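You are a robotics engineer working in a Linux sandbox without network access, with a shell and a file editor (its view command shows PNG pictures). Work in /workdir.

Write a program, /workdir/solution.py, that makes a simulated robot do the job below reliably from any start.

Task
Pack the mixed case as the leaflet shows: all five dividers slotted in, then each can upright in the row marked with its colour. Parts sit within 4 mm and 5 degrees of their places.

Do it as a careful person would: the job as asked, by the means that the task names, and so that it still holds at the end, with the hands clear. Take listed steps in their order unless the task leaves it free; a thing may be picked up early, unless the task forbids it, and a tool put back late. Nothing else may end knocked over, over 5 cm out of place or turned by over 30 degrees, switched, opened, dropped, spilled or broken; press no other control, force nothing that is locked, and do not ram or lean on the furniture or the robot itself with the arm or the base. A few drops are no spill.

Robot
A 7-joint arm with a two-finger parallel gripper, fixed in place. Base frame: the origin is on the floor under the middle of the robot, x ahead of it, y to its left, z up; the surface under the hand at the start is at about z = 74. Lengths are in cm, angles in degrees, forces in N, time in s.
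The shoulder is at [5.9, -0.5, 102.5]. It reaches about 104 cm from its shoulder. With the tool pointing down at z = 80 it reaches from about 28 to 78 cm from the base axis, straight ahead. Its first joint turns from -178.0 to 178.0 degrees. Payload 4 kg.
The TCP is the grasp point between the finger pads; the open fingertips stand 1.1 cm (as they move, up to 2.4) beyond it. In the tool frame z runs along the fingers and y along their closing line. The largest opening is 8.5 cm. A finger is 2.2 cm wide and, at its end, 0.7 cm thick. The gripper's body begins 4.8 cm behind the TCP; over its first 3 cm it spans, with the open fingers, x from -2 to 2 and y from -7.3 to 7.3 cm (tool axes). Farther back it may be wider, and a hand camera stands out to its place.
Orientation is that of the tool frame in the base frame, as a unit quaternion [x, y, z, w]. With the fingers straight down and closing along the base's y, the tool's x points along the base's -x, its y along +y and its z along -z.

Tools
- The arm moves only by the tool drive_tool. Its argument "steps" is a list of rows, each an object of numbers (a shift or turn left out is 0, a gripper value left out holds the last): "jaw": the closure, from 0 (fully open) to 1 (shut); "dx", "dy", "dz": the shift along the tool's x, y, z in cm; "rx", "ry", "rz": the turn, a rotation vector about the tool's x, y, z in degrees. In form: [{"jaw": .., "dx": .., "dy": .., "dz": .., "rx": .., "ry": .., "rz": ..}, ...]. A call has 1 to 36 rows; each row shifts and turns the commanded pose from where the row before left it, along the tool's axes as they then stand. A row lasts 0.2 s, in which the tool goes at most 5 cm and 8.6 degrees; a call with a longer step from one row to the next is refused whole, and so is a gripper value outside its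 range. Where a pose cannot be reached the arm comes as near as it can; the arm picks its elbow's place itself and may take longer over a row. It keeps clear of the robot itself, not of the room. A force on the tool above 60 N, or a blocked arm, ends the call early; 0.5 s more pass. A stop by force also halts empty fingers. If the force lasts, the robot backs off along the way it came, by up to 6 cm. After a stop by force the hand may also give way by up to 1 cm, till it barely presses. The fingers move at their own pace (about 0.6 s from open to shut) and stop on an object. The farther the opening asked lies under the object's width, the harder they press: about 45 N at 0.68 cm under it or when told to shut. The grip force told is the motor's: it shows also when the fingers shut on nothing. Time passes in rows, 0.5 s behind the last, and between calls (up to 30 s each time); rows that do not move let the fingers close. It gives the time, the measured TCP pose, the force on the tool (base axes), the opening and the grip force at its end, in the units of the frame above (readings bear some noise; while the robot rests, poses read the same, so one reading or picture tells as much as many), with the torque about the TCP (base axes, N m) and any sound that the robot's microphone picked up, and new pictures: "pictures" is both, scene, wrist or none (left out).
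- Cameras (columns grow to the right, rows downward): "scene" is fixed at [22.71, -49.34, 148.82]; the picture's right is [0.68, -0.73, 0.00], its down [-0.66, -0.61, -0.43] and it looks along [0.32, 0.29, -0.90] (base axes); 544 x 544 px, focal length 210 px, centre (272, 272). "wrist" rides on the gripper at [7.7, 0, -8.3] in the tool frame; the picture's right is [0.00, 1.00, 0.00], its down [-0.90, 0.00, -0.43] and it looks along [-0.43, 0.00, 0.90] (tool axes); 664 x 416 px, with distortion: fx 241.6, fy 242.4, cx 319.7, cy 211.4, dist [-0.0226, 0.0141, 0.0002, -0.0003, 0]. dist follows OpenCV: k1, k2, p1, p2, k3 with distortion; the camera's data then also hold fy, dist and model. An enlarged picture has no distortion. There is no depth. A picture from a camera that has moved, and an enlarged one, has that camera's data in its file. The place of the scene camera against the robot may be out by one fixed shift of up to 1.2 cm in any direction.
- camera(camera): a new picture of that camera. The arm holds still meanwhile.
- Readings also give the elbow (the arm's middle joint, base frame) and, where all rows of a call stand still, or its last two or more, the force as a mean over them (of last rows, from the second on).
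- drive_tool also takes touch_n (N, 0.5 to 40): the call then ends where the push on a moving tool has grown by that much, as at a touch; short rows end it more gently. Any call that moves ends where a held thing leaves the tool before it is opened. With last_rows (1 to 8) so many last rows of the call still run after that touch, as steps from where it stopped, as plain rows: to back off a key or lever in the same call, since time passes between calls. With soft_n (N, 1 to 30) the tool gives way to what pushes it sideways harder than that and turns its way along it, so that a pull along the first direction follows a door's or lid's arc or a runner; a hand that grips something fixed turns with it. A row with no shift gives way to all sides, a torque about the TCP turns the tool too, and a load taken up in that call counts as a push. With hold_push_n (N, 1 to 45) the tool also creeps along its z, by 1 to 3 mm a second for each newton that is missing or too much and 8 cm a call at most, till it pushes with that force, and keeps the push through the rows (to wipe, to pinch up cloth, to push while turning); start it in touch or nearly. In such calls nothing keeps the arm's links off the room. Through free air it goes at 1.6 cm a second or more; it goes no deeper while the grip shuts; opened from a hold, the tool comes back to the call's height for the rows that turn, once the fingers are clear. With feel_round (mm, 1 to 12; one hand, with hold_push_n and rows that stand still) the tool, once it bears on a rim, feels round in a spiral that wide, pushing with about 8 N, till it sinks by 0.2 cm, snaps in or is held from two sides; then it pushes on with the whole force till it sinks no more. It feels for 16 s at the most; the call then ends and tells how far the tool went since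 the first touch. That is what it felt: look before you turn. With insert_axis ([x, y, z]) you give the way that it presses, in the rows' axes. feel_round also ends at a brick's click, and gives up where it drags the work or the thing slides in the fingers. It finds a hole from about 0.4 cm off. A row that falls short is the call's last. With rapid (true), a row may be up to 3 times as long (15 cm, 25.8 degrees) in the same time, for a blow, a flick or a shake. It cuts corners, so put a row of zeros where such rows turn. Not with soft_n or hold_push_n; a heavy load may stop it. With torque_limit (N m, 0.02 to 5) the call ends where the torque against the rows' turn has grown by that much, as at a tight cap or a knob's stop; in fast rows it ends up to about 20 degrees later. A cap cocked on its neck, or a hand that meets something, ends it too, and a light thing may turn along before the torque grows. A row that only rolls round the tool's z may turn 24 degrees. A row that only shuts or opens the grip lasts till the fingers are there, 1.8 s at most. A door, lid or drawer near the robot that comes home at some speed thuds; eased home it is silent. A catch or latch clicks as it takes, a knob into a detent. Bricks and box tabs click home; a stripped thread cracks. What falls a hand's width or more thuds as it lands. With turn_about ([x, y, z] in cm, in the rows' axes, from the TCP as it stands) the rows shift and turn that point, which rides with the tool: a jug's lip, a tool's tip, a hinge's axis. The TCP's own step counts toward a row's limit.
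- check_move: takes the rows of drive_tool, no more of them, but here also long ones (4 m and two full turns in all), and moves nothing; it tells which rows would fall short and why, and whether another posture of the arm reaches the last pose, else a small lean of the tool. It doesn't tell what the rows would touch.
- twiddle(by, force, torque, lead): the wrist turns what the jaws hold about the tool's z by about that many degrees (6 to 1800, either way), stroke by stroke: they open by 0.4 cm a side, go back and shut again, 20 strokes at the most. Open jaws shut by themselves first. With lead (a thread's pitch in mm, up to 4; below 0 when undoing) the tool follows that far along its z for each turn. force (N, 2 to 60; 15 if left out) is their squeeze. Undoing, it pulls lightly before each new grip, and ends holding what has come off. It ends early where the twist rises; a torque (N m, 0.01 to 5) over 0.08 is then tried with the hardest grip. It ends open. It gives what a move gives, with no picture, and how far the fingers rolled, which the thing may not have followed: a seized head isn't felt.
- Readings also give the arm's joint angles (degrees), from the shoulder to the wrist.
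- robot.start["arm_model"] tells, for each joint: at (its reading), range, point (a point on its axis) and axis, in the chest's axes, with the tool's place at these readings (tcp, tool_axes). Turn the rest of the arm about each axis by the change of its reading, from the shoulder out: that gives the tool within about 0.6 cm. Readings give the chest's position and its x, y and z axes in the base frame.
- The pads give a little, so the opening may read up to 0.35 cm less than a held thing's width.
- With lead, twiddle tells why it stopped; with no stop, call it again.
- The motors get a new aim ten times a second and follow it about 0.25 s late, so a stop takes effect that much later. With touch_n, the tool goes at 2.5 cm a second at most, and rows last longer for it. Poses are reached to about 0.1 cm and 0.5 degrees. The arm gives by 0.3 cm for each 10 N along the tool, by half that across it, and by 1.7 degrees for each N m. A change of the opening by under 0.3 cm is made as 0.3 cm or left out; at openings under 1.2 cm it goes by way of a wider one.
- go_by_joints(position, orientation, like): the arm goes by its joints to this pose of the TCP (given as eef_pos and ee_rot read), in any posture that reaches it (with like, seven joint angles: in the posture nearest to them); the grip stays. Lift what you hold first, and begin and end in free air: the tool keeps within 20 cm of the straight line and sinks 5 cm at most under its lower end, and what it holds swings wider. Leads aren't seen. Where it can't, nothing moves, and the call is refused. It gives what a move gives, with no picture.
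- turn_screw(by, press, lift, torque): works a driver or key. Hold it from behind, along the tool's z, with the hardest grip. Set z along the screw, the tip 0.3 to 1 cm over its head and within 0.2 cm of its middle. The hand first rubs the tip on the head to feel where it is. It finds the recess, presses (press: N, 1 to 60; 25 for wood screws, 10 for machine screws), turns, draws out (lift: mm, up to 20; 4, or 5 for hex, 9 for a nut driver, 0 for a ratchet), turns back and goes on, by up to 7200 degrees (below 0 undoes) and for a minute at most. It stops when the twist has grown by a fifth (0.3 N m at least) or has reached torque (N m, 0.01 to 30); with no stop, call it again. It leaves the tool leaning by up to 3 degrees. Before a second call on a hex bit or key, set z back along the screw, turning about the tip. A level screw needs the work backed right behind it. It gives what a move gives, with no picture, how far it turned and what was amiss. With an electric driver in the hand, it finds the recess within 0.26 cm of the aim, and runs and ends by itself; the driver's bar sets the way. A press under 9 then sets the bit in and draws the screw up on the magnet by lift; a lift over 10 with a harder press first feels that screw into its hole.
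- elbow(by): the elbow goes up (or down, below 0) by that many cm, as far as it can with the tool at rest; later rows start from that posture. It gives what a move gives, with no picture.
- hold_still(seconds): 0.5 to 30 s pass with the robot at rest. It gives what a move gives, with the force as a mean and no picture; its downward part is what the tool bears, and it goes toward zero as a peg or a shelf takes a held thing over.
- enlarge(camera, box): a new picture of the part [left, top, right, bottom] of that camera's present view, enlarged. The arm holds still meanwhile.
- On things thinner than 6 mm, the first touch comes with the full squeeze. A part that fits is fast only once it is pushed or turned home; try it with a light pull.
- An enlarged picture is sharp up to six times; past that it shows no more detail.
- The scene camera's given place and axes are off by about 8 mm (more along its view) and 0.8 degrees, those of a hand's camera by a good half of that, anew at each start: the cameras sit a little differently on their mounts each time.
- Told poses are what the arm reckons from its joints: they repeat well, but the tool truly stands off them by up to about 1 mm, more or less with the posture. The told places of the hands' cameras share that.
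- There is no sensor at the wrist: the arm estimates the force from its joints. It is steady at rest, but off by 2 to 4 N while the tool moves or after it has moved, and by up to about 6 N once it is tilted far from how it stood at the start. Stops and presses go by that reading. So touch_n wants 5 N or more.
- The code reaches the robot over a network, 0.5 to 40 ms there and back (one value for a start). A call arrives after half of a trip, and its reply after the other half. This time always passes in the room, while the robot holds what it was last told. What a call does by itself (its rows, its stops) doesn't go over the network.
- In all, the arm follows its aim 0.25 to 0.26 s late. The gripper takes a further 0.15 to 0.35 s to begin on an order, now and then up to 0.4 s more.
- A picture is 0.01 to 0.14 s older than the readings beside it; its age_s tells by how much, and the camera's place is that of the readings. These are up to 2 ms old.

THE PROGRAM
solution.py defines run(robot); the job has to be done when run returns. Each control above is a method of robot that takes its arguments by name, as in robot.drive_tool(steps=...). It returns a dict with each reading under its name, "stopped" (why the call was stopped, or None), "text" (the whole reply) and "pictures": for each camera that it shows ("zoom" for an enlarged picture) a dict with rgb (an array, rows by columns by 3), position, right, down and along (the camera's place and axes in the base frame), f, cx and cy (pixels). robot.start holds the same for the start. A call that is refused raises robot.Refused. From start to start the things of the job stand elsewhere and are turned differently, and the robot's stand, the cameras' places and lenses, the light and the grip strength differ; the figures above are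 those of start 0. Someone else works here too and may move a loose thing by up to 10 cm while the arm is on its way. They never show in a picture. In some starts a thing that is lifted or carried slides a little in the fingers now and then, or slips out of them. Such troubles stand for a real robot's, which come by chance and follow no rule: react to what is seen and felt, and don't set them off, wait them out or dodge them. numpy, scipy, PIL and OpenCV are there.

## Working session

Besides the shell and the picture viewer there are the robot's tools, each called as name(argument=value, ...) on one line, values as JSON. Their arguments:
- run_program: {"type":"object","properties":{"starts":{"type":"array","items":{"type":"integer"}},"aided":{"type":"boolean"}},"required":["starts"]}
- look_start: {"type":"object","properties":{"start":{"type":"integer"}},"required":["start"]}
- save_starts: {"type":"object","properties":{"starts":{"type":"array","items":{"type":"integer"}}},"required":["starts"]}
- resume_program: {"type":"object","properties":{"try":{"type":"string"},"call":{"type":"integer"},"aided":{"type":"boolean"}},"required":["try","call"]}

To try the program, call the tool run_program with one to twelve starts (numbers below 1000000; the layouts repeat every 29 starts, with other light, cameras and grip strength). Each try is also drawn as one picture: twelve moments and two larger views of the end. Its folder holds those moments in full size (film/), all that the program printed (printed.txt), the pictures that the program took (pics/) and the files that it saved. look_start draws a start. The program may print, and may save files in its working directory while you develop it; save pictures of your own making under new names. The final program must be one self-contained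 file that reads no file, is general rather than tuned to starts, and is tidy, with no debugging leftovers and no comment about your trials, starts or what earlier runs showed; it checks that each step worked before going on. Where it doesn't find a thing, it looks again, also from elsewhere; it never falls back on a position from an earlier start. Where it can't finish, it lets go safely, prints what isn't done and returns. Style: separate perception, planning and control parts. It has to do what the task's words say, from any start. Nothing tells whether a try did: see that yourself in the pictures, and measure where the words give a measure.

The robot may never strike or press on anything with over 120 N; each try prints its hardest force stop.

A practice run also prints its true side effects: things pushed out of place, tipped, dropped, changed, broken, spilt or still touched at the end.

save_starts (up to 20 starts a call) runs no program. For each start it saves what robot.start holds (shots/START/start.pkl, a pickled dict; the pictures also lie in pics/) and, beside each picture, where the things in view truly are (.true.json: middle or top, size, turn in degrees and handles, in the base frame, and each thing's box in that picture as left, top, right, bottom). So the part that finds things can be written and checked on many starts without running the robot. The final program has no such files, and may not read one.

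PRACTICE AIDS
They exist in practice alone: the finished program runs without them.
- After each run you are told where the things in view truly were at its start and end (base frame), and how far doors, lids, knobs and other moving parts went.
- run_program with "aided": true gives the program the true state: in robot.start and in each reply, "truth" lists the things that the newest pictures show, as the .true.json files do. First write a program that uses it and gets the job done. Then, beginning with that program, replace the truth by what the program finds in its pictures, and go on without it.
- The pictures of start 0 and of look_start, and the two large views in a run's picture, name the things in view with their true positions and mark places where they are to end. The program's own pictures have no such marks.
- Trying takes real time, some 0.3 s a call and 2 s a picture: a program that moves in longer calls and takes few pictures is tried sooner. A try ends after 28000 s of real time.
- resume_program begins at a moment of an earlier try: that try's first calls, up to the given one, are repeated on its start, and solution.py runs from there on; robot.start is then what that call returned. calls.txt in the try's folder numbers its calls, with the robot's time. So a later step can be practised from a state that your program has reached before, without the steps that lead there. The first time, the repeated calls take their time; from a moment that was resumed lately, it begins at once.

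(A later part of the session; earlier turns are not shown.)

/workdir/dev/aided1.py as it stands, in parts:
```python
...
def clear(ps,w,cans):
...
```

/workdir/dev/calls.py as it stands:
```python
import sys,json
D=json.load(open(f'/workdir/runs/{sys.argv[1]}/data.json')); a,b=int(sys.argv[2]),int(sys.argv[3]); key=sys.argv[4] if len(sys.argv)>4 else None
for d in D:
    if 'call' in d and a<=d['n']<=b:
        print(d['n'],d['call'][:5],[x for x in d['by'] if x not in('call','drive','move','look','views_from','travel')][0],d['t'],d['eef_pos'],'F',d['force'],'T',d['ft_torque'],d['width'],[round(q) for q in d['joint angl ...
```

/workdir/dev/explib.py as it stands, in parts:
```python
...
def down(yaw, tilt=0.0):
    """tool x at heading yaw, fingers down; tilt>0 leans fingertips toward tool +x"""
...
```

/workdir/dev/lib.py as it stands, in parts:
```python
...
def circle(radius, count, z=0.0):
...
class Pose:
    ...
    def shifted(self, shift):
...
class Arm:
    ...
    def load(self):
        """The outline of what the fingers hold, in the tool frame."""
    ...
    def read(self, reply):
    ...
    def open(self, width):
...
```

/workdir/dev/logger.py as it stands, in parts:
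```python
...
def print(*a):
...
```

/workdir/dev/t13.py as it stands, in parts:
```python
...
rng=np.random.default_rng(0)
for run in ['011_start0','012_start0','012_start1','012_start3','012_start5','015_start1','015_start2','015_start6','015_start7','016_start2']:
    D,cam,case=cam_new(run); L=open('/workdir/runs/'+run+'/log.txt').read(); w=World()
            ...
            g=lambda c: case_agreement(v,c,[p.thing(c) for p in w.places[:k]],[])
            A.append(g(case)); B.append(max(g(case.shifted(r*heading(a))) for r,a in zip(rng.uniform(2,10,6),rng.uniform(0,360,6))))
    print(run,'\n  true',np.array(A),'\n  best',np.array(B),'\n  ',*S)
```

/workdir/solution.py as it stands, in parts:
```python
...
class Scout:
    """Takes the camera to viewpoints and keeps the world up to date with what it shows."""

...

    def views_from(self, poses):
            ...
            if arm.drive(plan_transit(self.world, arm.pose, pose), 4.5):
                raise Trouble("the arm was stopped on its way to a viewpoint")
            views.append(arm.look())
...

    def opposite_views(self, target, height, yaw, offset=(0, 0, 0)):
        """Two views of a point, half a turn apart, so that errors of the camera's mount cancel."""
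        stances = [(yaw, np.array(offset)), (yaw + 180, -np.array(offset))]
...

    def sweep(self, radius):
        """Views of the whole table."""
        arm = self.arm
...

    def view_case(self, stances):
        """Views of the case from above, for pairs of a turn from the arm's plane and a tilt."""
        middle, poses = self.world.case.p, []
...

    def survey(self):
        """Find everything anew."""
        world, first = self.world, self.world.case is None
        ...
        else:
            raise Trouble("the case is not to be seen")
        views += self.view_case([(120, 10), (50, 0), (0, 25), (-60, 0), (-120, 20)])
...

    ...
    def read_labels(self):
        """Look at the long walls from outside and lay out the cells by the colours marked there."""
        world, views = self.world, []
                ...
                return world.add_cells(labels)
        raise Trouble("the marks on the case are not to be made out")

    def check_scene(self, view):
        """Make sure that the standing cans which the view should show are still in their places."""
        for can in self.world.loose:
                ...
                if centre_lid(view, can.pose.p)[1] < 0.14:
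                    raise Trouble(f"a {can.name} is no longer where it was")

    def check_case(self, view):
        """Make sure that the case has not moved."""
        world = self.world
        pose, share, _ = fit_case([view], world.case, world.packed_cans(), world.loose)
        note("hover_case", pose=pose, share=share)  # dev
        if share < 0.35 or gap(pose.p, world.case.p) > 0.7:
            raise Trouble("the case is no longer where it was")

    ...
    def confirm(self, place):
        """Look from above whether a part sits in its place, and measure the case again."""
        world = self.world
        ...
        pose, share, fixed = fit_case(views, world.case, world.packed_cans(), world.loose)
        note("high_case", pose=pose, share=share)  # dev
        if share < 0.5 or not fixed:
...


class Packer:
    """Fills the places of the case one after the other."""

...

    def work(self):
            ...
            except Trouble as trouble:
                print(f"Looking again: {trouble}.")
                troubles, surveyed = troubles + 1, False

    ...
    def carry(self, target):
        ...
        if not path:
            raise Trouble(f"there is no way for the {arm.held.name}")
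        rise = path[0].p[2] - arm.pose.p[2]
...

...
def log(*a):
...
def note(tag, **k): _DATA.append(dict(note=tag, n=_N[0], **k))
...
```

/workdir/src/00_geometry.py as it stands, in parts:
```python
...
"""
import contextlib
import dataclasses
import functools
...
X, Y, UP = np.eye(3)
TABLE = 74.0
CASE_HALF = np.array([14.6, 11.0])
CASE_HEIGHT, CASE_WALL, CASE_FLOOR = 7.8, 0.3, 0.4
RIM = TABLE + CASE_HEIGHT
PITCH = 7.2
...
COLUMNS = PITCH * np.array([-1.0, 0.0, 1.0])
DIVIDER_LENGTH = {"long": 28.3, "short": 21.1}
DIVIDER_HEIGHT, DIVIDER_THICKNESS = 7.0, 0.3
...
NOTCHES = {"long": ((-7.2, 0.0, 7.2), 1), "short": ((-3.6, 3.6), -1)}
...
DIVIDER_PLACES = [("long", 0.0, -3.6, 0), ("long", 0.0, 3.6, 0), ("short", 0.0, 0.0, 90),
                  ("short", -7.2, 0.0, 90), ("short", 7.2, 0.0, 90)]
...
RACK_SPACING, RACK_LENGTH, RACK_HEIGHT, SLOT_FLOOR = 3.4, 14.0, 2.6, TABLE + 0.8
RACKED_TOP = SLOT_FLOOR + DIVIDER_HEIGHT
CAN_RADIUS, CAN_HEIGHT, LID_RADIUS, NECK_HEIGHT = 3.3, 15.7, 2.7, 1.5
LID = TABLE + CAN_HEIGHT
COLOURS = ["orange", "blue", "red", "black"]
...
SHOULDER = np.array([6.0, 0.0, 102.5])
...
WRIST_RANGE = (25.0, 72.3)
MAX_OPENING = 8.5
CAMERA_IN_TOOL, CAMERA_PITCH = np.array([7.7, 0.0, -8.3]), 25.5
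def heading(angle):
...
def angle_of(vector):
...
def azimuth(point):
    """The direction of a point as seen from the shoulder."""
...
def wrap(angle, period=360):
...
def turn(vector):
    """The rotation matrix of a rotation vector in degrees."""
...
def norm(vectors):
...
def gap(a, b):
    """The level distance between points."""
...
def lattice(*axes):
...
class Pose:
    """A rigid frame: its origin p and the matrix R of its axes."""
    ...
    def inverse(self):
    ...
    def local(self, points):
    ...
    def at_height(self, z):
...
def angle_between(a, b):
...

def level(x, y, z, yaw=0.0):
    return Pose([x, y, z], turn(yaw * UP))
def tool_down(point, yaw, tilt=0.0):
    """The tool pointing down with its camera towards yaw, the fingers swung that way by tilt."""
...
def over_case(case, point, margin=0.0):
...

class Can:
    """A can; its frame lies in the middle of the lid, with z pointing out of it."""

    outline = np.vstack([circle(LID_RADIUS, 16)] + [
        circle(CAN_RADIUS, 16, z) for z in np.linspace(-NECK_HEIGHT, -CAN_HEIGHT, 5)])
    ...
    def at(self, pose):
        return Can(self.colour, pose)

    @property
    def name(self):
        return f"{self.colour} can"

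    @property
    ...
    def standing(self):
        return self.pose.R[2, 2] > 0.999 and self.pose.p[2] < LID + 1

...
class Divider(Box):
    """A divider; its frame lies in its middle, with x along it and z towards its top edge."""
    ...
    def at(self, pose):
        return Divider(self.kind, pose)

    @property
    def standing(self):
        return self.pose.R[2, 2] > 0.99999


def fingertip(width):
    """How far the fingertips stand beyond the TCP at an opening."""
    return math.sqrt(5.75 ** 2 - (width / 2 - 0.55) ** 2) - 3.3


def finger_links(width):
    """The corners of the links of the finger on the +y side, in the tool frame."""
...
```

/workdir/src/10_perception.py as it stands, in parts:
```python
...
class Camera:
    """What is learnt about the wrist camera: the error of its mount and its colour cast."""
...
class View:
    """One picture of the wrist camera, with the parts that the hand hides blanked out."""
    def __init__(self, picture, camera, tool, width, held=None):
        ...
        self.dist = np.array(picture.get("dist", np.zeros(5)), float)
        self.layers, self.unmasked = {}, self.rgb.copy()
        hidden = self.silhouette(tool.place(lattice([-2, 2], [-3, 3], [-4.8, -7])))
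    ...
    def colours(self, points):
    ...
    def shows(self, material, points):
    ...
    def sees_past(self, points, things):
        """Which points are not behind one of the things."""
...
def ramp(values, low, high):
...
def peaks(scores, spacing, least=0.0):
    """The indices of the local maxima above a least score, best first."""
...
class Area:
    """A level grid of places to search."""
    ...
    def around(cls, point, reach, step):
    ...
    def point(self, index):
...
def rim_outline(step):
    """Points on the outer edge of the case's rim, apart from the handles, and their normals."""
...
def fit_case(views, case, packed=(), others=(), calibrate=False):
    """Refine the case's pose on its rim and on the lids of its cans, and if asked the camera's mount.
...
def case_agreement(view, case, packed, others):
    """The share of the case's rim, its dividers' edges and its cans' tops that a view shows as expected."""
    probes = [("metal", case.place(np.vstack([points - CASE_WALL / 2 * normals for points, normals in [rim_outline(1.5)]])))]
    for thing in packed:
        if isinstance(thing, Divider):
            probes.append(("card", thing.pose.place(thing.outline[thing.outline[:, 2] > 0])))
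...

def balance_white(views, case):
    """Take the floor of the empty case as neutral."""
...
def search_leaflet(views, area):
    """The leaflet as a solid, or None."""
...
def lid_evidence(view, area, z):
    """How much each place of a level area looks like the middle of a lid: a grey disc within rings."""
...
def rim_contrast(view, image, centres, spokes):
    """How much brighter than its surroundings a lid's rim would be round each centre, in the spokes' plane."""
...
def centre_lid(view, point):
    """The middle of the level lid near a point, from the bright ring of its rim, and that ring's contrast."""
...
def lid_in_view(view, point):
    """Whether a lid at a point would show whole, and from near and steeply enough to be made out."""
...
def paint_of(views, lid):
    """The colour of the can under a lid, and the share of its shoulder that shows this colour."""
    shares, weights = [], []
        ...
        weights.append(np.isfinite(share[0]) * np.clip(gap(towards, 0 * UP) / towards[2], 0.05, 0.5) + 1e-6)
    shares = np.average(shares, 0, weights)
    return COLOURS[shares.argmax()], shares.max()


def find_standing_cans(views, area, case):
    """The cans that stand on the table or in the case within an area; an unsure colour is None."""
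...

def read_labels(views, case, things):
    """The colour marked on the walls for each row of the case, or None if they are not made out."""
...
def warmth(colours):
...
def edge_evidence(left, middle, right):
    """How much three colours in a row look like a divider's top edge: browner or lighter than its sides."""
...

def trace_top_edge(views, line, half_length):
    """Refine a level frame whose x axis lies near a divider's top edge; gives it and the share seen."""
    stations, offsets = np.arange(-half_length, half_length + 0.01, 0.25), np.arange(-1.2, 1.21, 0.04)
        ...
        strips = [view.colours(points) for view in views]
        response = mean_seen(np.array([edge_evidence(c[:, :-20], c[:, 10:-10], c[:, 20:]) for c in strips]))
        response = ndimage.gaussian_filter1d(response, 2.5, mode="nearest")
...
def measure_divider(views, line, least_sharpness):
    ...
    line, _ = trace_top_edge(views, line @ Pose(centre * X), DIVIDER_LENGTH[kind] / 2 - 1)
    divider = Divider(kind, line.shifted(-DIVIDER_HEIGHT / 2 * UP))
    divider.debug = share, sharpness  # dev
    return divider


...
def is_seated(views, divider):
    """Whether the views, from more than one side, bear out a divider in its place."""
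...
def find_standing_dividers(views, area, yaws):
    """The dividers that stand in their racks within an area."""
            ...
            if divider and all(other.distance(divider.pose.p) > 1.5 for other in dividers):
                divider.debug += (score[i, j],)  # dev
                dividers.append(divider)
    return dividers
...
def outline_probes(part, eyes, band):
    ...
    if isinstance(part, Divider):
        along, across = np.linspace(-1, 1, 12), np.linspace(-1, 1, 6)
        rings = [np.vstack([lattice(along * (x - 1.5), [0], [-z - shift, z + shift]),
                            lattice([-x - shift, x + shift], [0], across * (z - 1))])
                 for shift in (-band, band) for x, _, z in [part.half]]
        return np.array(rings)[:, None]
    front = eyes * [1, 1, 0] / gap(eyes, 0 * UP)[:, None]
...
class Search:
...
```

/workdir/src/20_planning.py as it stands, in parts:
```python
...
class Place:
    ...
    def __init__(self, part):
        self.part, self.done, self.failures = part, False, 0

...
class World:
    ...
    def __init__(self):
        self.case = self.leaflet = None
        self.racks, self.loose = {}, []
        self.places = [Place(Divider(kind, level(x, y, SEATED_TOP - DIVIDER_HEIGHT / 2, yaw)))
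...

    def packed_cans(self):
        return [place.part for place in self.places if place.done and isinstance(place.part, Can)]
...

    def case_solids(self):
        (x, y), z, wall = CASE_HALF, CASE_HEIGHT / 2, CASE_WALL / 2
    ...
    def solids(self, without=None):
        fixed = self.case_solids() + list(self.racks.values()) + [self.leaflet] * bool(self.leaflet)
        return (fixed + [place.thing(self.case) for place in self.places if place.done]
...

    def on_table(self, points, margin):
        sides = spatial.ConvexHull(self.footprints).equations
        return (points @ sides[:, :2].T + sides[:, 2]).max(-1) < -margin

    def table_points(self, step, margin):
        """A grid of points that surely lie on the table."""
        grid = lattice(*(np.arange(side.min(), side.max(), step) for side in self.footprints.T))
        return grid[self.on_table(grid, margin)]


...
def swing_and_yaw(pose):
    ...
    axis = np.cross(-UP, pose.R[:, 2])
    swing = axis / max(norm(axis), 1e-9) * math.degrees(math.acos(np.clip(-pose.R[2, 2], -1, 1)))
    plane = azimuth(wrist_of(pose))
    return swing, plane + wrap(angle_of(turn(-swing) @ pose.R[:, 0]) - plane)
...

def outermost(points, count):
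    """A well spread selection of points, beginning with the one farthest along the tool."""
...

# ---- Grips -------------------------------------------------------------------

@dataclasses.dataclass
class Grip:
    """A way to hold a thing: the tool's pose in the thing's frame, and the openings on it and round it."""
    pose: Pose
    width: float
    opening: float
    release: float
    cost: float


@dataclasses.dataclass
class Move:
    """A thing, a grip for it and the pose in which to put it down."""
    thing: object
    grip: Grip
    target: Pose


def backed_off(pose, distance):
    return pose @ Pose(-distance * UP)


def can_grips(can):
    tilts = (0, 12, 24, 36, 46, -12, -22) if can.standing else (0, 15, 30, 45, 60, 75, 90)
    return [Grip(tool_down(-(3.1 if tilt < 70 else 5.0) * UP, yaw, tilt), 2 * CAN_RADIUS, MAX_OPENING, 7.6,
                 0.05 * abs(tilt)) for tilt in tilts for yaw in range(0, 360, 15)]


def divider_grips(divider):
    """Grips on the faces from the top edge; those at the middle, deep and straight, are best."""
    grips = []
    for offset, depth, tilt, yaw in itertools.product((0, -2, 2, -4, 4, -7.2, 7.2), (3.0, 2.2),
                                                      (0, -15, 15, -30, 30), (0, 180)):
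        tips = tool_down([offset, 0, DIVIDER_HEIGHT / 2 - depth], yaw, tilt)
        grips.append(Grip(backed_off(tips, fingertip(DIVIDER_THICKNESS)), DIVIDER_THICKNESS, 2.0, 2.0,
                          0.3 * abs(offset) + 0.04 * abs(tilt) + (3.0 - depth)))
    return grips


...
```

```bash
cd /workdir; sed -n '/^ *6[0-9] /,/^ *9[0-9] /p' runs/012_start5/log.txt | cut -c1-170 | grep -v "   at" | head -24; python3 dev/calls.py 012_start5 56 76 case | cut -c1-220; python3 - <<'E'
import json
D=json.load(open('/workdir/runs/012_start5/data.json'))
for d in D:
    if d.get('truth') and 56<d['n']<100: print(d['n'],[(t['name'][:4],t['centre'],t['yaw'],t['tilt']) for t in d['truth'] if 'case' in t['name'] or 'long' in t['name']])
E
```

```text
 62   case [57.13  2.74] 4.27 rim [105. 169.] 287 lids 0 0
 72   case [57.1   2.74] 4.29 rim [290. 689.] 993 lids 0 0
 72   seated? [-0.06  0.05] 0.96
 72   seated? [-0.73  0.05] 0.0
 72   seated? [ 0.5  -0.16] 0.0
 72   seated? [-0.69 -0.79] 0.01
 72   seated? [0.72 0.55] 0.0
 72 survey [57.1   2.74] 4.29 [-0.5   0.23 -0.79  0.11  0.36 -0.06] [86.38 -4.72 86.86] [('black can', array([ 37.67, -45.2 ])), ('red can', array([ 35.52, -34.92])), ('o
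 72 FILL long divider [0.  3.6]
 74  pick long divider [54.81 22.15 78.3 ] grip [-0.63  0.    2.85] 0.6 tool (array([ 0.35, 15.  , -0.  ]), -1.3383049772768523) -> [56.83  6.33 77.9 ] (array([-1.12, 14.
 79    grip 0.29
 82   case [57.1   2.82] 4.43 rim [ 0. 98.] 98 lids 0 0
 84  SEAT 5.19
 89   case [56.72  2.82] 4.53 rim [40. 84.] 124 lids 0 0
 89   seated? [ 0.08 -0.02] 1.0
 89 FILL short divider [0. 0.]
56 camer sweep 85.2 [55.08, -9.66, 120.12] F [-2.2, 0.7, 0.9] T [-0.12, -0.5, 0.06] 8.53 [-27, 32, -27, 37, 4, 112, 85]  [([57.2, 2.7, 77.9], -176.0, 0)]
57 drive sweep 87.0 [54.93, 10.48, 120.09] F [-0.6, 0.7, 1.3] T [-0.1, -0.19, 0.08] 8.53 [-5, 33, -31, 37, 7, 112, 83]  []
58 camer sweep 87.0 [54.93, 10.48, 120.09] F [-0.6, 0.7, 1.3] T [-0.1, -0.19, 0.08] 8.53 [-5, 33, -31, 37, 7, 112, 83]  [([57.2, 2.7, 77.9], -176.0, 0)]
59 drive sweep 88.6 [46.98, 28.65, 120.08] F [-0.8, -1.1, 0.5] T [0.25, -0.2, 0.1] 8.53 [16, 33, -35, 38, 9, 112, 82]  []
60 camer sweep 88.6 [46.98, 28.65, 120.08] F [-0.8, -1.1, 0.5] T [0.25, -0.2, 0.1] 8.53 [16, 33, -35, 38, 9, 112, 82]  [([57.2, 2.7, 77.9], -176.0, 0)]
61 drive sweep 90.2 [32.48, 42.35, 120.09] F [0.2, -0.3, 1.0] T [0.19, -0.04, 0.09] 8.53 [38, 34, -39, 37, 12, 113, 81]  []
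62 camer sweep 90.2 [32.48, 42.35, 120.09] F [0.2, -0.3, 1.0] T [0.19, -0.04, 0.09] 8.53 [38, 34, -39, 37, 12, 113, 81]  [([57.2, 2.7, 77.9], -176.0, 0)]
63 drive view_case 93.5 [58.91, -0.1, 106.17] F [-1.3, 0.8, 0.7] T [-0.05, -0.19, 0.09] 8.53 [-19, 40, -33, 53, 11, 97, 115]  []
64 camer view_case 93.5 [58.91, -0.1, 106.17] F [-1.3, 0.8, 0.7] T [-0.05, -0.19, 0.09] 8.53 [-19, 40, -33, 53, 11, 97, 115]  [([57.2, 2.7, 77.9], -176.0, 0)]
65 drive view_case 96.3 [55.46, 0.63, 107.77] F [-0.3, 0.7, -0.6] T [-0.03, -0.05, 0.05] 8.53 [-9, 26, -16, 68, 8, 87, 47]  []
66 camer view_case 96.3 [55.46, 0.63, 107.77] F [-0.3, 0.7, -0.6] T [-0.03, -0.05, 0.05] 8.53 [-9, 26, -16, 68, 8, 87, 47]  [([57.2, 2.7, 77.9], -176.0, 0)]
67 drive view_case 98.5 [53.05, 2.48, 105.14] F [-1.2, 0.9, 0.7] T [-0.01, -0.15, -0.09] 8.53 [-6, 7, -10, 104, 2, 45, -1]  []
68 camer view_case 98.5 [53.05, 2.48, 105.14] F [-1.2, 0.9, 0.7] T [-0.01, -0.15, -0.09] 8.53 [-6, 7, -10, 104, 2, 45, -1]  [([57.2, 2.7, 77.9], -176.0, 0)]
69 drive view_case 101.1 [55.69, 4.94, 107.81] F [-1.9, 0.5, 0.3] T [-0.1, -0.28, 0.11] 8.53 [6, 26, 1, 66, 0, 87, -62]  []
70 camer view_case 101.1 [55.69, 4.94, 107.81] F [-1.9, 0.5, 0.3] T [-0.1, -0.28, 0.11] 8.53 [6, 26, 1, 66, 0, 87, -62]  [([57.2, 2.7, 77.9], -176.0, 0)]
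71 drive view_case 103.7 [58.9, 6.16, 105.48] F [-1.0, 0.8, 0.7] T [0.01, -0.11, 0.11] 8.53 [22, 43, 18, 46, 5, 104, -124]  []
72 camer view_case 103.7 [58.9, 6.16, 105.48] F [-1.0, 0.8, 0.7] T [0.01, -0.11, 0.11] 8.53 [22, 43, 18, 46, 5, 104, -124]  [([57.2, 2.7, 77.9], -176.0, 0)]
73 drive measure_divider 111.6 [49.82, 22.27, 99.61] F [-1.7, -0.1, 0.1] T [0.12, -0.43, 0.03] 8.53 [24, 18, -12, 98, 18, 51, -46]  []
74 camer measure_divider 111.6 [49.82, 22.27, 99.61] F [-1.7, -0.1, 0.1] T [0.12, -0.43, 0.03] 8.53 [24, 18, -12, 98, 18, 51, -46]  [([57.2, 2.7, 77.9], -176.0, 0)]
75 drive open 113.5 [49.85, 22.26, 99.6] F [-2.1, 0.0, 0.1] T [0.08, -0.46, 0.07] 2.05 [24, 18, -12, 98, 18, 51, -46]  []
76 drive pick 115.3 [57.81, 22.05, 89.91] F [-0.2, -0.1, -0.4] T [0.14, -0.05, 0.1] 2.05 [15, 53, -14, 52, 4, 89, -26]  []
58 [('can ', [57.2, 2.7, 77.9], -176.0, 0), ('long', [54.7, 22.1, 78.3], -2.0, 0), ('long', [57.5, -0.9, 77.9], 4.0, 0)]
60 [('can ', [57.2, 2.7, 77.9], -176.0, 0), ('long', [54.7, 22.1, 78.3], -2.0, 0), ('long', [57.5, -0.9, 77.9], 4.0, 0)]
62 [('can ', [57.2, 2.7, 77.9], -176.0, 0), ('long', [54.7, 22.1, 78.3], -2.0, 0), ('long', [57.5, -0.9, 77.9], 4.0, 0)]
64 [('can ', [57.2, 2.7, 77.9], -176.0, 0), ('long', [54.7, 22.1, 78.3], -2.0, 0), ('long', [57.5, -0.9, 77.9], 4.0, 0)]
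66 [('can ', [57.2, 2.7, 77.9], -176.0, 0), ('long', [54.7, 22.1, 78.3], -2.0, 0), ('long', [57.5, -0.9, 77.9], 4.0, 0)]
68 [('can ', [57.2, 2.7, 77.9], -176.0, 0), ('long', [54.7, 22.1, 78.3], -2.0, 0), ('long', [57.5, -0.9, 77.9], 4.0, 0)]
70 [('can ', [57.2, 2.7, 77.9], -176.0, 0), ('long', [54.7, 22.1, 78.3], -2.0, 0), ('long', [57.5, -0.9, 77.9], 4.0, 0)]
72 [('can ', [57.2, 2.7, 77.9], -176.0, 0), ('long', [54.7, 22.1, 78.3], -2.0, 0), ('long', [57.5, -0.9, 77.9], 4.0, 0)]
74 [('can ', [57.2, 2.7, 77.9], -176.0, 0), ('long', [54.7, 22.1, 78.3], -2.0, 0), ('long', [57.5, -0.9, 77.9], 4.0, 0)]
82 [('can ', [57.2, 2.7, 77.9], -176.0, 0), ('long', [56.8, 6.3, 89.9], 4.0, 0), ('long', [57.5, -0.9, 77.9], 4.0, 0)]
89 [('can ', [56.8, 2.7, 77.9], -176.0, 0), ('long', [56.7, 6.2, 83.1], 5.0, 7), ('long', [57.1, -0.9, 77.9], 5.0, 0)]
91 [('can ', [56.8, 2.7, 77.9], -176.0, 0), ('long', [56.7, 6.2, 83.1], 5.0, 7), ('long', [57.1, -0.9, 77.9], 5.0, 0)]
96 [('can ', [56.8, 2.7, 77.9], -176.0, 0), ('long', [56.7, 6.2, 83.1], 5.0, 7), ('long', [57.1, -0.9, 77.9], 5.0, 0)]
98 [('can ', [56.8, 2.7, 77.9], -176.0, 0), ('long', [56.7, 6.2, 83.1], 5.0, 7), ('long', [57.1, -0.9, 77.9], 5.0, 0)]
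```

```bash
cd /workdir/dev; python3 - <<'E'
s=open('t13.py').read()
s=s.replace(",'016_start2'","").replace("if k<5:\n","if 0:\n")
s=s.replace("            A.append(g(case));","            g0=g; g=lambda c: g0(c)-np.mean([g0(c.shifted(q)) for q in circle(1.5,6)])\n            A.append(g(case));")
open('t14.py','w').write(s)
E
python3 t14.py 2>&1 | cut -c1-200 | grep -v "^ *$"
```

```text
011_start0 
  true [0.43 0.45 0.42 0.32 0.37 0.35 0.37 0.31] 
  best [0.16 0.14 0.09 0.08 0.08 0.03 0.21 0.06] 
012_start0 
  true [0.45 0.44 0.44 0.35 0.36 0.35 0.38 0.31 0.43 0.4  0.33 0.49 0.33 0.38 0.35 0.3 ] 
  best [ 0.12  0.44  0.14  0.07  0.06  0.09  0.2   0.03 -0.    0.08  0.04  0.04  0.03  0.03  0.06  0.06] 
012_start1 
  true [0.34 0.38 0.46 0.45 0.32 0.34 0.36 0.36 0.37 0.37 0.32 0.34 0.32 0.36] 
  best [ 0.03  0.15  0.02  0.27  0.07  0.04  0.02  0.1  -0.01  0.09  0.05  0.04  0.04 -0.01] 
012_start3 
  true [0.32 0.3  0.44 0.42 0.25 0.4  0.36 0.39 0.36 0.41 0.4  0.28 0.31 0.42 0.26 0.32] 
  best [0.07 0.18 0.06 0.16 0.1  0.15 0.14 0.1  0.04 0.2  0.04 0.03 0.12 0.08 0.09 0.04] 
012_start5 
  true [ 0.31  0.31 -0.04] 
  best [0.3  0.1  0.03] 
015_start1 
  true [0.31 0.37 0.44 0.43 0.31 0.36 0.36 0.37 0.32 0.37 0.34 0.35 0.31 0.33 0.44 0.37 0.36] 
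  best [-0.01  0.09  0.15  0.3   0.22  0.1   0.05  0.1  -0.   -0.02  0.07  0.01  0.05  0.08  0.09  0.12  0.11] 
015_start2 
  true [0.23 0.24 0.25 0.24 0.23 0.42 0.43 0.4  0.36 0.22 0.35 0.29 0.32 0.37 0.37 0.3  0.43 0.3  0.37 0.37 0.3  0.29] 
  best [ 0.03  0.06  0.03  0.17  0.09  0.19  0.08  0.11  0.01  0.1   0.04  0.05 -0.    0.24  0.03  0.09  0.24  0.05  0.08  0.13  0.11  0.03] 
015_start6 
  true [0.27 0.41 0.4  0.37 0.32 0.35 0.33] 
  best [0.03 0.04 0.22 0.25 0.23 0.01 0.11] 
015_start7 
  true [0.25 0.26 0.31 0.41 0.38 0.36 0.34 0.32 0.3  0.33 0.36 0.34 0.43 0.31 0.36 0.33 0.35 0.31 0.36] 
  best [ 0.13  0.13  0.09  0.21  0.07 -0.01  0.08  0.17  0.07  0.05  0.03  0.04  0.01  0.1   0.02  0.02  0.13  0.03  0.02] 
```

```bash
cd /workdir; python3 - <<'E'
# ---------------- geometry
p='src/00_geometry.py'; s=open(p).read()
s=s.replace("import contextlib\n","import collections\nimport contextlib\n")
s=s.replace('''def level(x, y, z''','''def lean_of(pose):
    """How far a tool pose leans from pointing straight down."""
    return math.degrees(math.acos(np.clip(-pose.R[2, 2], -1, 1)))


def level(x, y, z''')
s=s.replace('''class Can:
''','''class Rack(Box):
    """A block with slots for dividers; its frame lies on the table, with x along the slots."""

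    def __init__(self, pose, count):
        super().__init__(pose, [RACK_LENGTH / 2, RACK_SPACING * count / 2, RACK_HEIGHT], ("card",))
        self.count = count

    @property
    def slots(self):
        """Frames on the floors of the slots."""
        offsets = RACK_SPACING * (np.arange(self.count) - (self.count - 1) / 2)
        return [(self.pose @ Pose(offset * Y)).at_height(SLOT_FLOOR) for offset in offsets]

    def holds(self, point):
        return self.distance(np.r_[point[:2], TABLE]) < 0

    def follow(self, line):
        """Move sideways, so that the nearest slot lies under a level frame's x axis."""
        slot = min(self.slots, key=lambda slot: abs(slot.local(line.p)[1]))
        change = level(0, slot.local(line.p)[1], 0, wrap(line.yaw - slot.yaw, 180))
        self.pose = slot @ change @ slot.inverse() @ self.pose


class Can:
''')
s=s.replace('''    outline = np.vstack([circle(LID_RADIUS, 16)] + [''','''    outline = np.vstack([0 * UP, -CAN_HEIGHT * UP, circle(LID_RADIUS, 16)] + [''')
s=s.replace('''        return Can(self.colour, pose)

''','''        return Can(self.colour, pose)

    def flipped(self):
        return self.at(self.pose @ Pose(-CAN_HEIGHT * UP, turn(180 * X)))

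''',1)
s=s.replace('''        return self.pose.R[2, 2] > 0.999 and self.pose.p[2] < LID + 1''','''        return self.pose.R[2, 2] > 0.99999 and self.pose.p[2] < LID + 1''')
s=s.replace('''        return Divider(self.kind, pose)

    @property
    def standing(self):
        return self.pose.R[2, 2] > 0.99999
''','''        return Divider(self.kind, pose)

    def flipped(self):
        return self.at(self.pose @ Pose(R=turn(180 * X)))

    @property
    def top_edge(self):
        return self.pose @ Pose(DIVIDER_HEIGHT / 2 * UP)

    @property
    def standing(self):
        return self.pose.R[2, 2] > 0.9999 and abs(self.top_edge.p[2] - RACKED_TOP) < 0.3
''')
open(p,'w').write(s)

# ---------------- perception
p='src/10_perception.py'; s=open(p).read()
s=s.replace("self.layers, self.unmasked = {}, self.rgb.copy()","self.layers = {}\n        self.unmasked = self.rgb.copy()  # dev")
s=s.replace('''    probes = [("metal", case.place(np.vstack([points - CASE_WALL / 2 * normals for points, normals in [rim_outline(1.5)]])))]
    for thing in packed:
''','''    rim, normals = rim_outline(1.5)
    probes = [("metal", case.place(rim - CASE_WALL / 2 * normals))]
    packed = [part.at(case @ part.pose) for part in packed]
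    for thing in packed:
''')
s=s.replace('''def balance_white(''','''def case_in_place(view, case, packed, others):
    """Whether a view bears out the case, with its packed parts, better at its pose than close by."""
    beside = np.mean([case_agreement(view, case.shifted(shift), packed, others) for shift in circle(1.5, 6)])
    log("  case in place", round(case_agreement(view, case, packed, others) - beside, 2))  # dev
    return case_agreement(view, case, packed, others) > beside + 0.14


def balance_white(''')
s=s.replace('''    """The colour of the can under a lid, and the share of its shoulder that shows this colour."""''','''    """For each colour, the share of the shoulder under a lid that shows it."""''')
s=s.replace('''    shares = np.average(shares, 0, weights)
    return COLOURS[shares.argmax()], shares.max()
''','''    return np.average(shares, 0, weights)
''')
a=s.index("def find_standing_cans"); b=s.index("def read_labels")
s=s[:a]+'''def find_lids(views, area, case):
    """The lids of the cans that stand on the table or in the case, each with the paint seen under it."""
    points = area.points(LID + CASE_FLOOR / 2)
    evidence = np.array([lid_evidence(view, area, LID + CASE_FLOOR / 2) for view in views])
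    weights = np.isfinite(evidence) * np.array([norm(points - view.pose().p) ** -4 for view in views])
    score = (np.nan_to_num(evidence) * weights).sum(0) / np.maximum(weights.sum(0), 1e-20)
    lids = []
    for i, j in peaks(score, round(8 / area.step), 0.28):
        guess = np.r_[points[i, j, :2], LID + CASE_FLOOR * over_case(case, points[i, j])]
        lid, contrast = centre_lid(views[weights[:, i, j].argmax()], guess)
        paint = paint_of([view for view, weight in zip(views, weights[:, i, j]) if weight > 0], lid)
        if score[i, j] + contrast > 0.8 or (paint.max() > 0.4 and score[i, j] + contrast + paint.max() > 1.05):
            lids.append((lid, paint))
    return lids


def name_cans(lids, colours):
    """Cans for the lids, sharing out the colours that are left by the paint seen under each."""
    shares = np.reshape([[paint[COLOURS.index(colour)] for colour in colours] for _, paint in lids],
                        (len(lids), len(colours)))
    return [Can(colours[k], Pose(lids[n][0])) for n, k in zip(*optimize.linear_sum_assignment(-shares))]


'''+s[b:]
s=s.replace('''def trace_top_edge(views, line, half_length):
    """Refine a level frame whose x axis lies near a divider's top edge; gives it and the share seen."""''','''def slot_evidence(left, middle, right):
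    """How much three colours in a row look like a slot in a rack: darker than the wood at its sides."""
    darker = np.log((np.minimum(left[..., 0], right[..., 0]) + 10) / (middle[..., 0] + 10))
    return ramp(np.minimum(warmth(left), warmth(right)), 0.1, 0.3) * np.tanh(np.maximum(darker, 0) / 0.6)


def trace_line(views, line, half_length, evidence=edge_evidence):
    """Refine a level frame whose x axis lies near a top edge or a slot; gives it and the share seen."""''')
s=s.replace("np.array([edge_evidence(c[:, :-20]","np.array([evidence(c[:, :-20]").replace("trace_top_edge(","trace_line(")
s=s.replace('''    divider = Divider(kind, line.shifted(-DIVIDER_HEIGHT / 2 * UP))
    divider.debug = share, sharpness  # dev
    return divider
''','''    return Divider(kind, line.shifted(-DIVIDER_HEIGHT / 2 * UP))
''').replace("                divider.debug += (score[i, j],)  # dev\n","")
s=s.replace('''        along, across = np.linspace(-1, 1, 12), np.linspace(-1, 1, 6)
        rings = [np.vstack([lattice(along * (x - 1.5), [0], [-z - shift, z + shift]),
                            lattice([-x - shift, x + shift], [0], across * (z - 1))])
                 for shift in (-band, band) for x, _, z in [part.half]]
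''','''        x, _, z = part.half
        rings = [np.vstack([lattice(np.linspace(1.5 - x, x - 1.5, 12), [0], [-z - shift, z + shift]),
                            lattice([-x - shift, x + shift], [0], np.linspace(1 - z, z - 1, 6))])
                 for shift in (-band, band)]
''')
s+='''

def tab_evidence(views, can):
    """How much the end of a can where its lid should be shows a rim and a tab; None if no view faces it."""
    sights = [can.pose.local(view.pose().p) for view in views]
    facing = [(sight[2] / norm(sight), view) for sight, view in zip(sights, views)]
    cosine, view = max(facing, key=lambda entry: entry[0])
    if cosine < 0.4:
        return None
    shifts = np.arange(-0.6, 0.61, 0.1)
    centres = can.pose.place(lattice(shifts, shifts, [0]))
    return rim_contrast(view, view.rgb, centres, circle(1, 48) @ can.pose.R.T).max()


def right_way_up(views, thing):
    """The thing or its flipped twin, whichever the notches or the lid bear out."""
    twins = thing, thing.flipped()
    if isinstance(thing, Divider):
        return max(twins, key=lambda twin: notch_evidence(views, twin))
    evidence = [tab_evidence(views, twin) for twin in twins]
    log("  ends", evidence)  # dev
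    return twins[np.argmax([0.15 if value is None else value for value in evidence])]


def settled(thing, case):
    """The thing in its exact standing pose, if it was measured to be close to one."""
    (x, y, z), upright = thing.pose.p, thing.pose.R[2, 2]
    if isinstance(thing, Can):
        height = LID + CASE_FLOOR * over_case(case, thing.middle)
        return thing.at(level(x, y, height)) if upright > 0.992 and abs(z - height) < 0.7 else thing
    height = RACKED_TOP - DIVIDER_HEIGHT / 2
    if upright > 0.993 and abs(thing.pose.R[2, 0]) < 0.04 and abs(z - height) < 0.5 and not over_case(case, thing.middle):
        return thing.at(level(*thing.top_edge.p[:2], height, thing.pose.yaw))
    return thing
'''
open(p,'w').write(s)

# ---------------- planning
p='src/20_planning.py'; s=open(p).read()
s=s.replace('''        self.part, self.done, self.failures = part, False, 0''','''        self.part, self.done = part, False''')
s=s.replace("        self.racks, self.loose = {}, []","        self.racks, self.loose = [], []")
a=s.index("    def packed_cans"); b=s.index("    def case_solids")
s=s[:a]+'''    def packed(self, kind=object):
        """The parts that are in their places, in the case's frame."""
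        return [place.part for place in self.places if place.done and isinstance(place.part, kind)]

    def unpacked(self, known=()):
        """One part for each of the job that is neither packed nor among the known things."""
        parts = [place.part for place in self.places[:len(DIVIDER_PLACES)]]
        parts += [Can(colour, Pose()) for colour in COLOURS for _ in COLUMNS]
        for thing in self.packed() + list(known):
            parts = [part for part in parts if part.name != thing.name] + [
                part for part in parts if part.name == thing.name][1:]
        return parts

    def strays(self):
        """The loose things that do not stand on the table or in a rack."""
        return [thing for thing in self.loose if not thing.standing or over_case(self.case, thing.middle)]

    def note_racks(self):
        """Put a rack under standing dividers that have none yet, in place of one that has been moved."""
        for kind in DIVIDER_LENGTH:
            poses = [thing.pose for thing in self.loose if thing.name == f"{kind} divider" and thing.standing]
            if not all(any(rack.holds(pose.p) for rack in self.racks) for pose in poses):
                rack = Rack(Pose(np.mean([pose.p for pose in poses], 0), poses[0].R).at_height(TABLE), len(poses))
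                self.racks = [rack] + [other for other in self.racks if gap(other.pose.p, rack.pose.p) > 14]

'''+s[b:]
s=s.replace("list(self.racks.values())","self.racks")
s=s.replace('''    def on_table(self, points, margin):
        sides = spatial.ConvexHull(self.footprints).equations
        return (points @ sides[:, :2].T + sides[:, 2]).max(-1) < -margin

''','')
s=s.replace('''        return grid[self.on_table(grid, margin)]
''','''        sides = spatial.ConvexHull(self.footprints).equations
        return grid[(grid @ sides[:, :2].T + sides[:, 2]).max(-1) < -margin]
''')
s=s.replace('''    swing = axis / max(norm(axis), 1e-9) * math.degrees(math.acos(np.clip(-pose.R[2, 2], -1, 1)))
''','''    swing = axis / max(norm(axis), 1e-9) * lean_of(pose)
''')
s=s.replace('''def outermost(''','''def above_things(world, pose):
    """The tool pose, raised as far as the open hand needs to stay clear of all things."""
    relief = Relief(world.solids() if world.case else [], 2.0)
    lowest = relief.lowest(pose.p, hand_points(MAX_OPENING) @ pose.R.T) + HEADROOM
    return within_reach(pose.at_height(max(pose.p[2], lowest)))


def outermost(''')
a=s.index("# ---- Grips ----")
s=s[:a]+'''# ---- Grips -------------------------------------------------------------------

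MAX_LEAN = 63.0


@dataclasses.dataclass
class Grip:
    """A way to hold a thing: the tool's pose in the thing's frame, and the openings on it and round it."""
    pose: Pose
    width: float
    opening: float
    release: float
    cost: float
    squeeze: float = 0.0  # the opening to ask for
    raising: Pose = Pose()  # how the closing fingers turn the thing, in its own frame
    grazing: bool = False  # whether the fingertips go down onto what the thing lies on

    def taken(self, thing):
        return thing.at(thing.pose @ self.raising)

    def on(self, thing):
        return thing.pose @ self.raising @ self.pose


def backed_off(pose, distance):
    return pose @ Pose(-distance * UP)


def fits_hand(thing, pose):
    """Whether a thing stays clear of the palm and the camera with the tool at a pose in its frame."""
    x, _, z = pose.local(thing.outline).T
    return not ((z < -4.4) & (np.abs(x) < 2.6) | (z < -7.5) & (np.abs(x - 2.2) < 8.4)).any()


def can_grips(can):
    """Grips round the body: near the lid if the can stands, else as near its middle as may be."""
    if can.standing:
        stances = [(3.1, tilt, 0.05 * abs(tilt)) for tilt in (0, 12, 24, 36, 46, -12, -22)]
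    else:
        stances = [(depth, tilt, 0.3 * abs(depth - CAN_HEIGHT / 2)) for tilt in range(-170, 181, 10)
                   for depth in (3.1, 4.2, 5.5, CAN_HEIGHT / 2, 10.2, 11.5, 12.6)
                   if fits_hand(can, tool_down(-depth * UP, 0, tilt))]
    return [Grip(tool_down(-depth * UP, yaw, tilt), 2 * CAN_RADIUS, MAX_OPENING, 7.6, cost)
            for depth, tilt, cost in stances for yaw in range(0, 360, 15)]


def face_pose(offset, height, yaw, tilt):
    return backed_off(tool_down([offset, 0, height], yaw, tilt), fingertip(DIVIDER_THICKNESS))


def top_grips():
    """Grips on a standing divider's faces; those at the middle, deep and straight, are best."""
    stances = itertools.product((0, -2, 2, -4, 4, -7.2, 7.2), (3.0, 2.2), (0, 180), (0, -15, 15, -30, 30))
    return [Grip(face_pose(offset, DIVIDER_HEIGHT / 2 - depth, yaw, tilt), DIVIDER_THICKNESS, 2.0, 2.0,
                 0.3 * abs(offset) + 0.04 * abs(tilt) + (3.0 - depth)) for offset, depth, yaw, tilt in stances]


def face_grips(divider):
    """Grips on a fallen divider's faces from all round, also such that raise it about its lower edge."""
    stances = itertools.product(np.linspace(-1, 1, 11) * (divider.half[0] - 1.4), (-1.3, 0, 1.3), (0, 180),
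                                range(-180, 180, 15))
    poses = [(pose, stance[0]) for stance in stances for pose in [face_pose(*stance)] if fits_hand(divider, pose)]
    grips = []
    for side, angle in [(1, 0), *itertools.product((-1, 1), (-24, -12, 12, 24))]:
        hinge = Pose(side * DIVIDER_HEIGHT / 2 * UP)
        raising = hinge @ Pose(R=turn(angle * X)) @ hinge.inverse()
        swing = DIVIDER_HEIGHT * math.sin(math.radians(abs(angle)))
        if angle == 0 or (side * divider.pose.R[2, 2] < 0.1 and divider.pose.R[2] @ raising.p > 0.2 * swing):
            opening = min(2.4 + 2 * swing, MAX_OPENING)
            grips += [Grip(pose, DIVIDER_THICKNESS, opening, 2.0, 0.1 * abs(offset) + 0.06 * abs(angle), raising=raising)
                      for pose, offset in poses]
    return grips


def edge_grips(divider):
    """Light grips across a fallen divider's two long edges, between its notches."""
    stances = [(1.5, tilt) for tilt in (0, -20, 20, -35, 35, -45, 45, -55, 55)] + [(0.7, 0), (0.15, 0)]
    offsets = [offset for offset in 1.8 * np.arange(-7, 8) if abs(offset) < divider.half[0] - 1.3
               and np.abs(offset - np.array(NOTCHES[divider.kind][0])).min() > 1.7]
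    grips = []
    for face, offset, yaw, (depth, tilt) in itertools.product((-90, 90), offsets, (0, 180), stances):
        pose = Pose(R=turn(face * X)) @ backed_off(tool_down(offset * X, yaw, tilt), fingertip(DIVIDER_HEIGHT) - depth)
        grazing = depth < DIVIDER_THICKNESS
        if fits_hand(divider, pose) and not (grazing and abs(divider.pose.R[2, 1]) < 0.99):
            grips.append(Grip(pose, DIVIDER_HEIGHT, MAX_OPENING, 8.0, 0.15 * abs(offset) + 2.5 - depth,
                              squeeze=DIVIDER_HEIGHT - 0.4, grazing=grazing))
    return grips


def grips_for(thing):
    if isinstance(thing, Can):
        grips = can_grips(thing)
    else:
        grips = top_grips() if thing.standing else face_grips(thing) + edge_grips(thing)
    return [grip for grip in grips if lean_of(grip.on(thing)) < MAX_LEAN]


# ---- Moves -------------------------------------------------------------------

@dataclasses.dataclass
class Target:
    """A pose in which to put a thing down."""
    pose: Pose
    cost: float = 0.0
    yaws: range = None  # for a can: the turns about its axis that the tool may have there
    focus: np.ndarray = None  # a point that the camera had best be near
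    rack: Rack = None  # the rack in whose slot it lies

    def poses(self, grip):
        if self.yaws is None:
            return [self.pose]
        return [self.pose @ level(0, 0, 0, yaw - angle_of(grip.pose.R[:, 1]) - 90) for yaw in self.yaws]


@dataclasses.dataclass
class Move:
    """A thing, a grip for it, the target to bring it to and its exact pose there."""
    thing: object
    grip: Grip
    target: Target
    pose: Pose


def crowding(obstacles, pose, widths, least):
    """A cost for having the hand at a pose and bringing it there; infinite without the least room."""
    if not (reachable(pose) and reachable(pose.shifted(3 * UP))):
        return np.inf
    room = 3.0
    for distance, width in [(0, width) for width in widths] + [(d, widths[0]) for d in (2.5, 5, 9)]:
        room = min(room, obstacles.room(backed_off(pose, distance).place(hand_points(width))))
        if room < least:
            return np.inf
    stretch = norm(wrist_of(pose) + 10 * UP - SHOULDER) - WRIST_RANGE[1]
    return 2 * max(0.0, 1.2 - room) + 0.4 * max(0.0, stretch) + 0.06 * max(0.0, lean_of(pose) - 46)


def choose_target(obstacles, tool, grip, targets):
    """The least cost at which a grip can put its thing into one of the targets, that target and the pose."""
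    options, yaw = [], swing_and_yaw(tool)[1]
    for target in targets:
        for pose in target.poses(grip):
            goal = pose @ grip.pose
            if lean_of(goal) < MAX_LEAN:
                aside = 0 if target.focus is None else gap(goal.place(CAMERA_IN_TOOL), target.focus)
                options.append((target.cost + 0.04 * aside + 0.003 * abs(swing_and_yaw(goal)[1] - yaw), target, pose))
    best = np.inf, None, None
    for cost, target, pose in sorted(options, key=lambda option: option[0]):
        if cost < best[0]:
            cost += crowding(obstacles, pose @ grip.pose, (grip.release, grip.width), 0.3)
            best = (cost, target, pose) if cost < best[0] else best
    return best


class Planner:
    """Plans the moves of one thing among all the others."""

    def __init__(self, world, thing):
        self.world, self.thing = world, thing
        self.solids = world.solids(without=thing)
        self.obstacles, self.relief = Obstacles(self.solids), Relief(self.solids, 1.5)
        self.others = [other for other in world.loose if other is not thing]

    def picks(self, thing):
        """The grips that the hand has room for, with their costs, best first."""
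        least = 0.45 if thing.standing else 0.2
        picks = [(grip.cost + crowding(self.obstacles, backed_off(grip.on(thing), 0.8 * grip.grazing),
                                       (grip.opening, grip.width), least), grip) for grip in grips_for(thing)]
        return sorted((pick for pick in picks if pick[0] < np.inf), key=lambda pick: pick[0])

    def is_free(self, target):
        """Whether no loose thing lies in a target or above it."""
        points = np.vstack([target.pose.place(self.thing.outline) + rise * UP for rise in (0, 1.5, 3, 6, 9)])
        least = 0.1 if isinstance(self.thing, Can) else 0.8
        return all(other.distance(points).min() > least for other in self.others)

    def move(self, thing, picks, targets):
        """The best way to bring the thing from a pose into one of the targets, or None."""
        targets, best = list(filter(self.is_free, targets)), (np.inf, None)
        for cost, grip in picks if targets else []:
            if cost + min(target.cost for target in targets) >= best[0] - 0.3:
                break
            extra, target, pose = choose_target(self.obstacles, grip.on(thing), grip, targets)
            if cost + extra < best[0] and plan_carry(self.world, self.relief, grip.taken(thing), grip, pose):
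                best = cost + extra, Move(thing, grip, target, pose)
        return best[1]

    def first_of(self, thing, picks, targets, goes_on):
        """The best move to a target from which the thing can go on, or None."""
        for _ in range(5):
            move = self.move(thing, picks, targets)
            if move is None or goes_on(thing.at(move.pose)):
                return move
            targets = [target for target in targets if target is not move.target]
        return None

    def packing(self, place, thing=None):
        """The move into a place, or None."""
        thing, pose = thing or self.thing, place.thing(self.world.case).pose
        if isinstance(thing, Can):
            targets = [Target(pose, yaws=range(45, 360, 90), focus=self.world.case.p)]
        else:
            targets = [Target(pose @ level(0, 0, 0, yaw)) for yaw in (0, 180)]
        return self.move(thing, self.picks(thing), targets)

    def regripping(self, place):
        """A move of a standing can to a spot from which it can go into a place, or None."""
        return self.first_of(self.thing, self.picks(self.thing), self.standing_spots(),
                             lambda can: self.packing(place, can))

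    def righting(self, thing=None, stages=None):
        """The first move on the way to having a fallen thing stand again, or None."""
        thing = thing or self.thing
        if stages is None and isinstance(thing, Can):
            stages = [self.standing_spots(), self.lying_spots()]
        elif stages is None:
            stages = [self.slots(on_end=False), self.slots(on_end=True), self.rests_on_case()]
        picks = self.picks(thing)
        for rank, targets in enumerate(stages):
            move = self.first_of(thing, picks, targets, lambda after: rank == 0 or self.righting(after, stages[:rank]))
            if move:
                return move
        return None

    def free_spots(self, radius):
        """A few spread out spots with a free radius round them and their costs; near and roomy ones first."""
        grid = self.world.table_points(1.5, CAN_RADIUS)
        tight, roomy = (Relief(self.solids, margin).lowest(grid, np.zeros((1, 3))) <= TABLE
                        for margin in (radius, radius + 3))
        costs = 0.04 * gap(grid, self.thing.middle) + 0.01 * gap(grid, self.world.case.p) + 1.0 * ~roomy
        spots = []
        for k in np.argsort(costs):
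            if tight[k] and len(spots) < 10 and all(gap(grid[k], spot) > 7 for spot, _ in spots):
                spots.append((grid[k], costs[k]))
        return spots

    def standing_spots(self):
        return [Target(level(*spot, LID), cost, range(0, 360, 30)) for spot, cost in self.free_spots(CAN_RADIUS + 1.5)]

    def lying_spots(self):
        lying = Pose(CAN_HEIGHT / 2 * X, turn(90 * Y))
        return [Target(level(*spot, TABLE + CAN_RADIUS, yaw) @ lying, cost, range(0, 360, 180))
                for spot, cost in self.free_spots(CAN_HEIGHT / 2 + 1.5)[:4] for yaw in range(0, 360, 45)]

    def slots(self, on_end):
        """The poses of a divider in the racks' slots, upright or standing on either end."""
        if on_end:
            stances = [Pose(self.thing.half[0] * UP, turn(angle * Y)) for angle in (-90, 90)]
        else:
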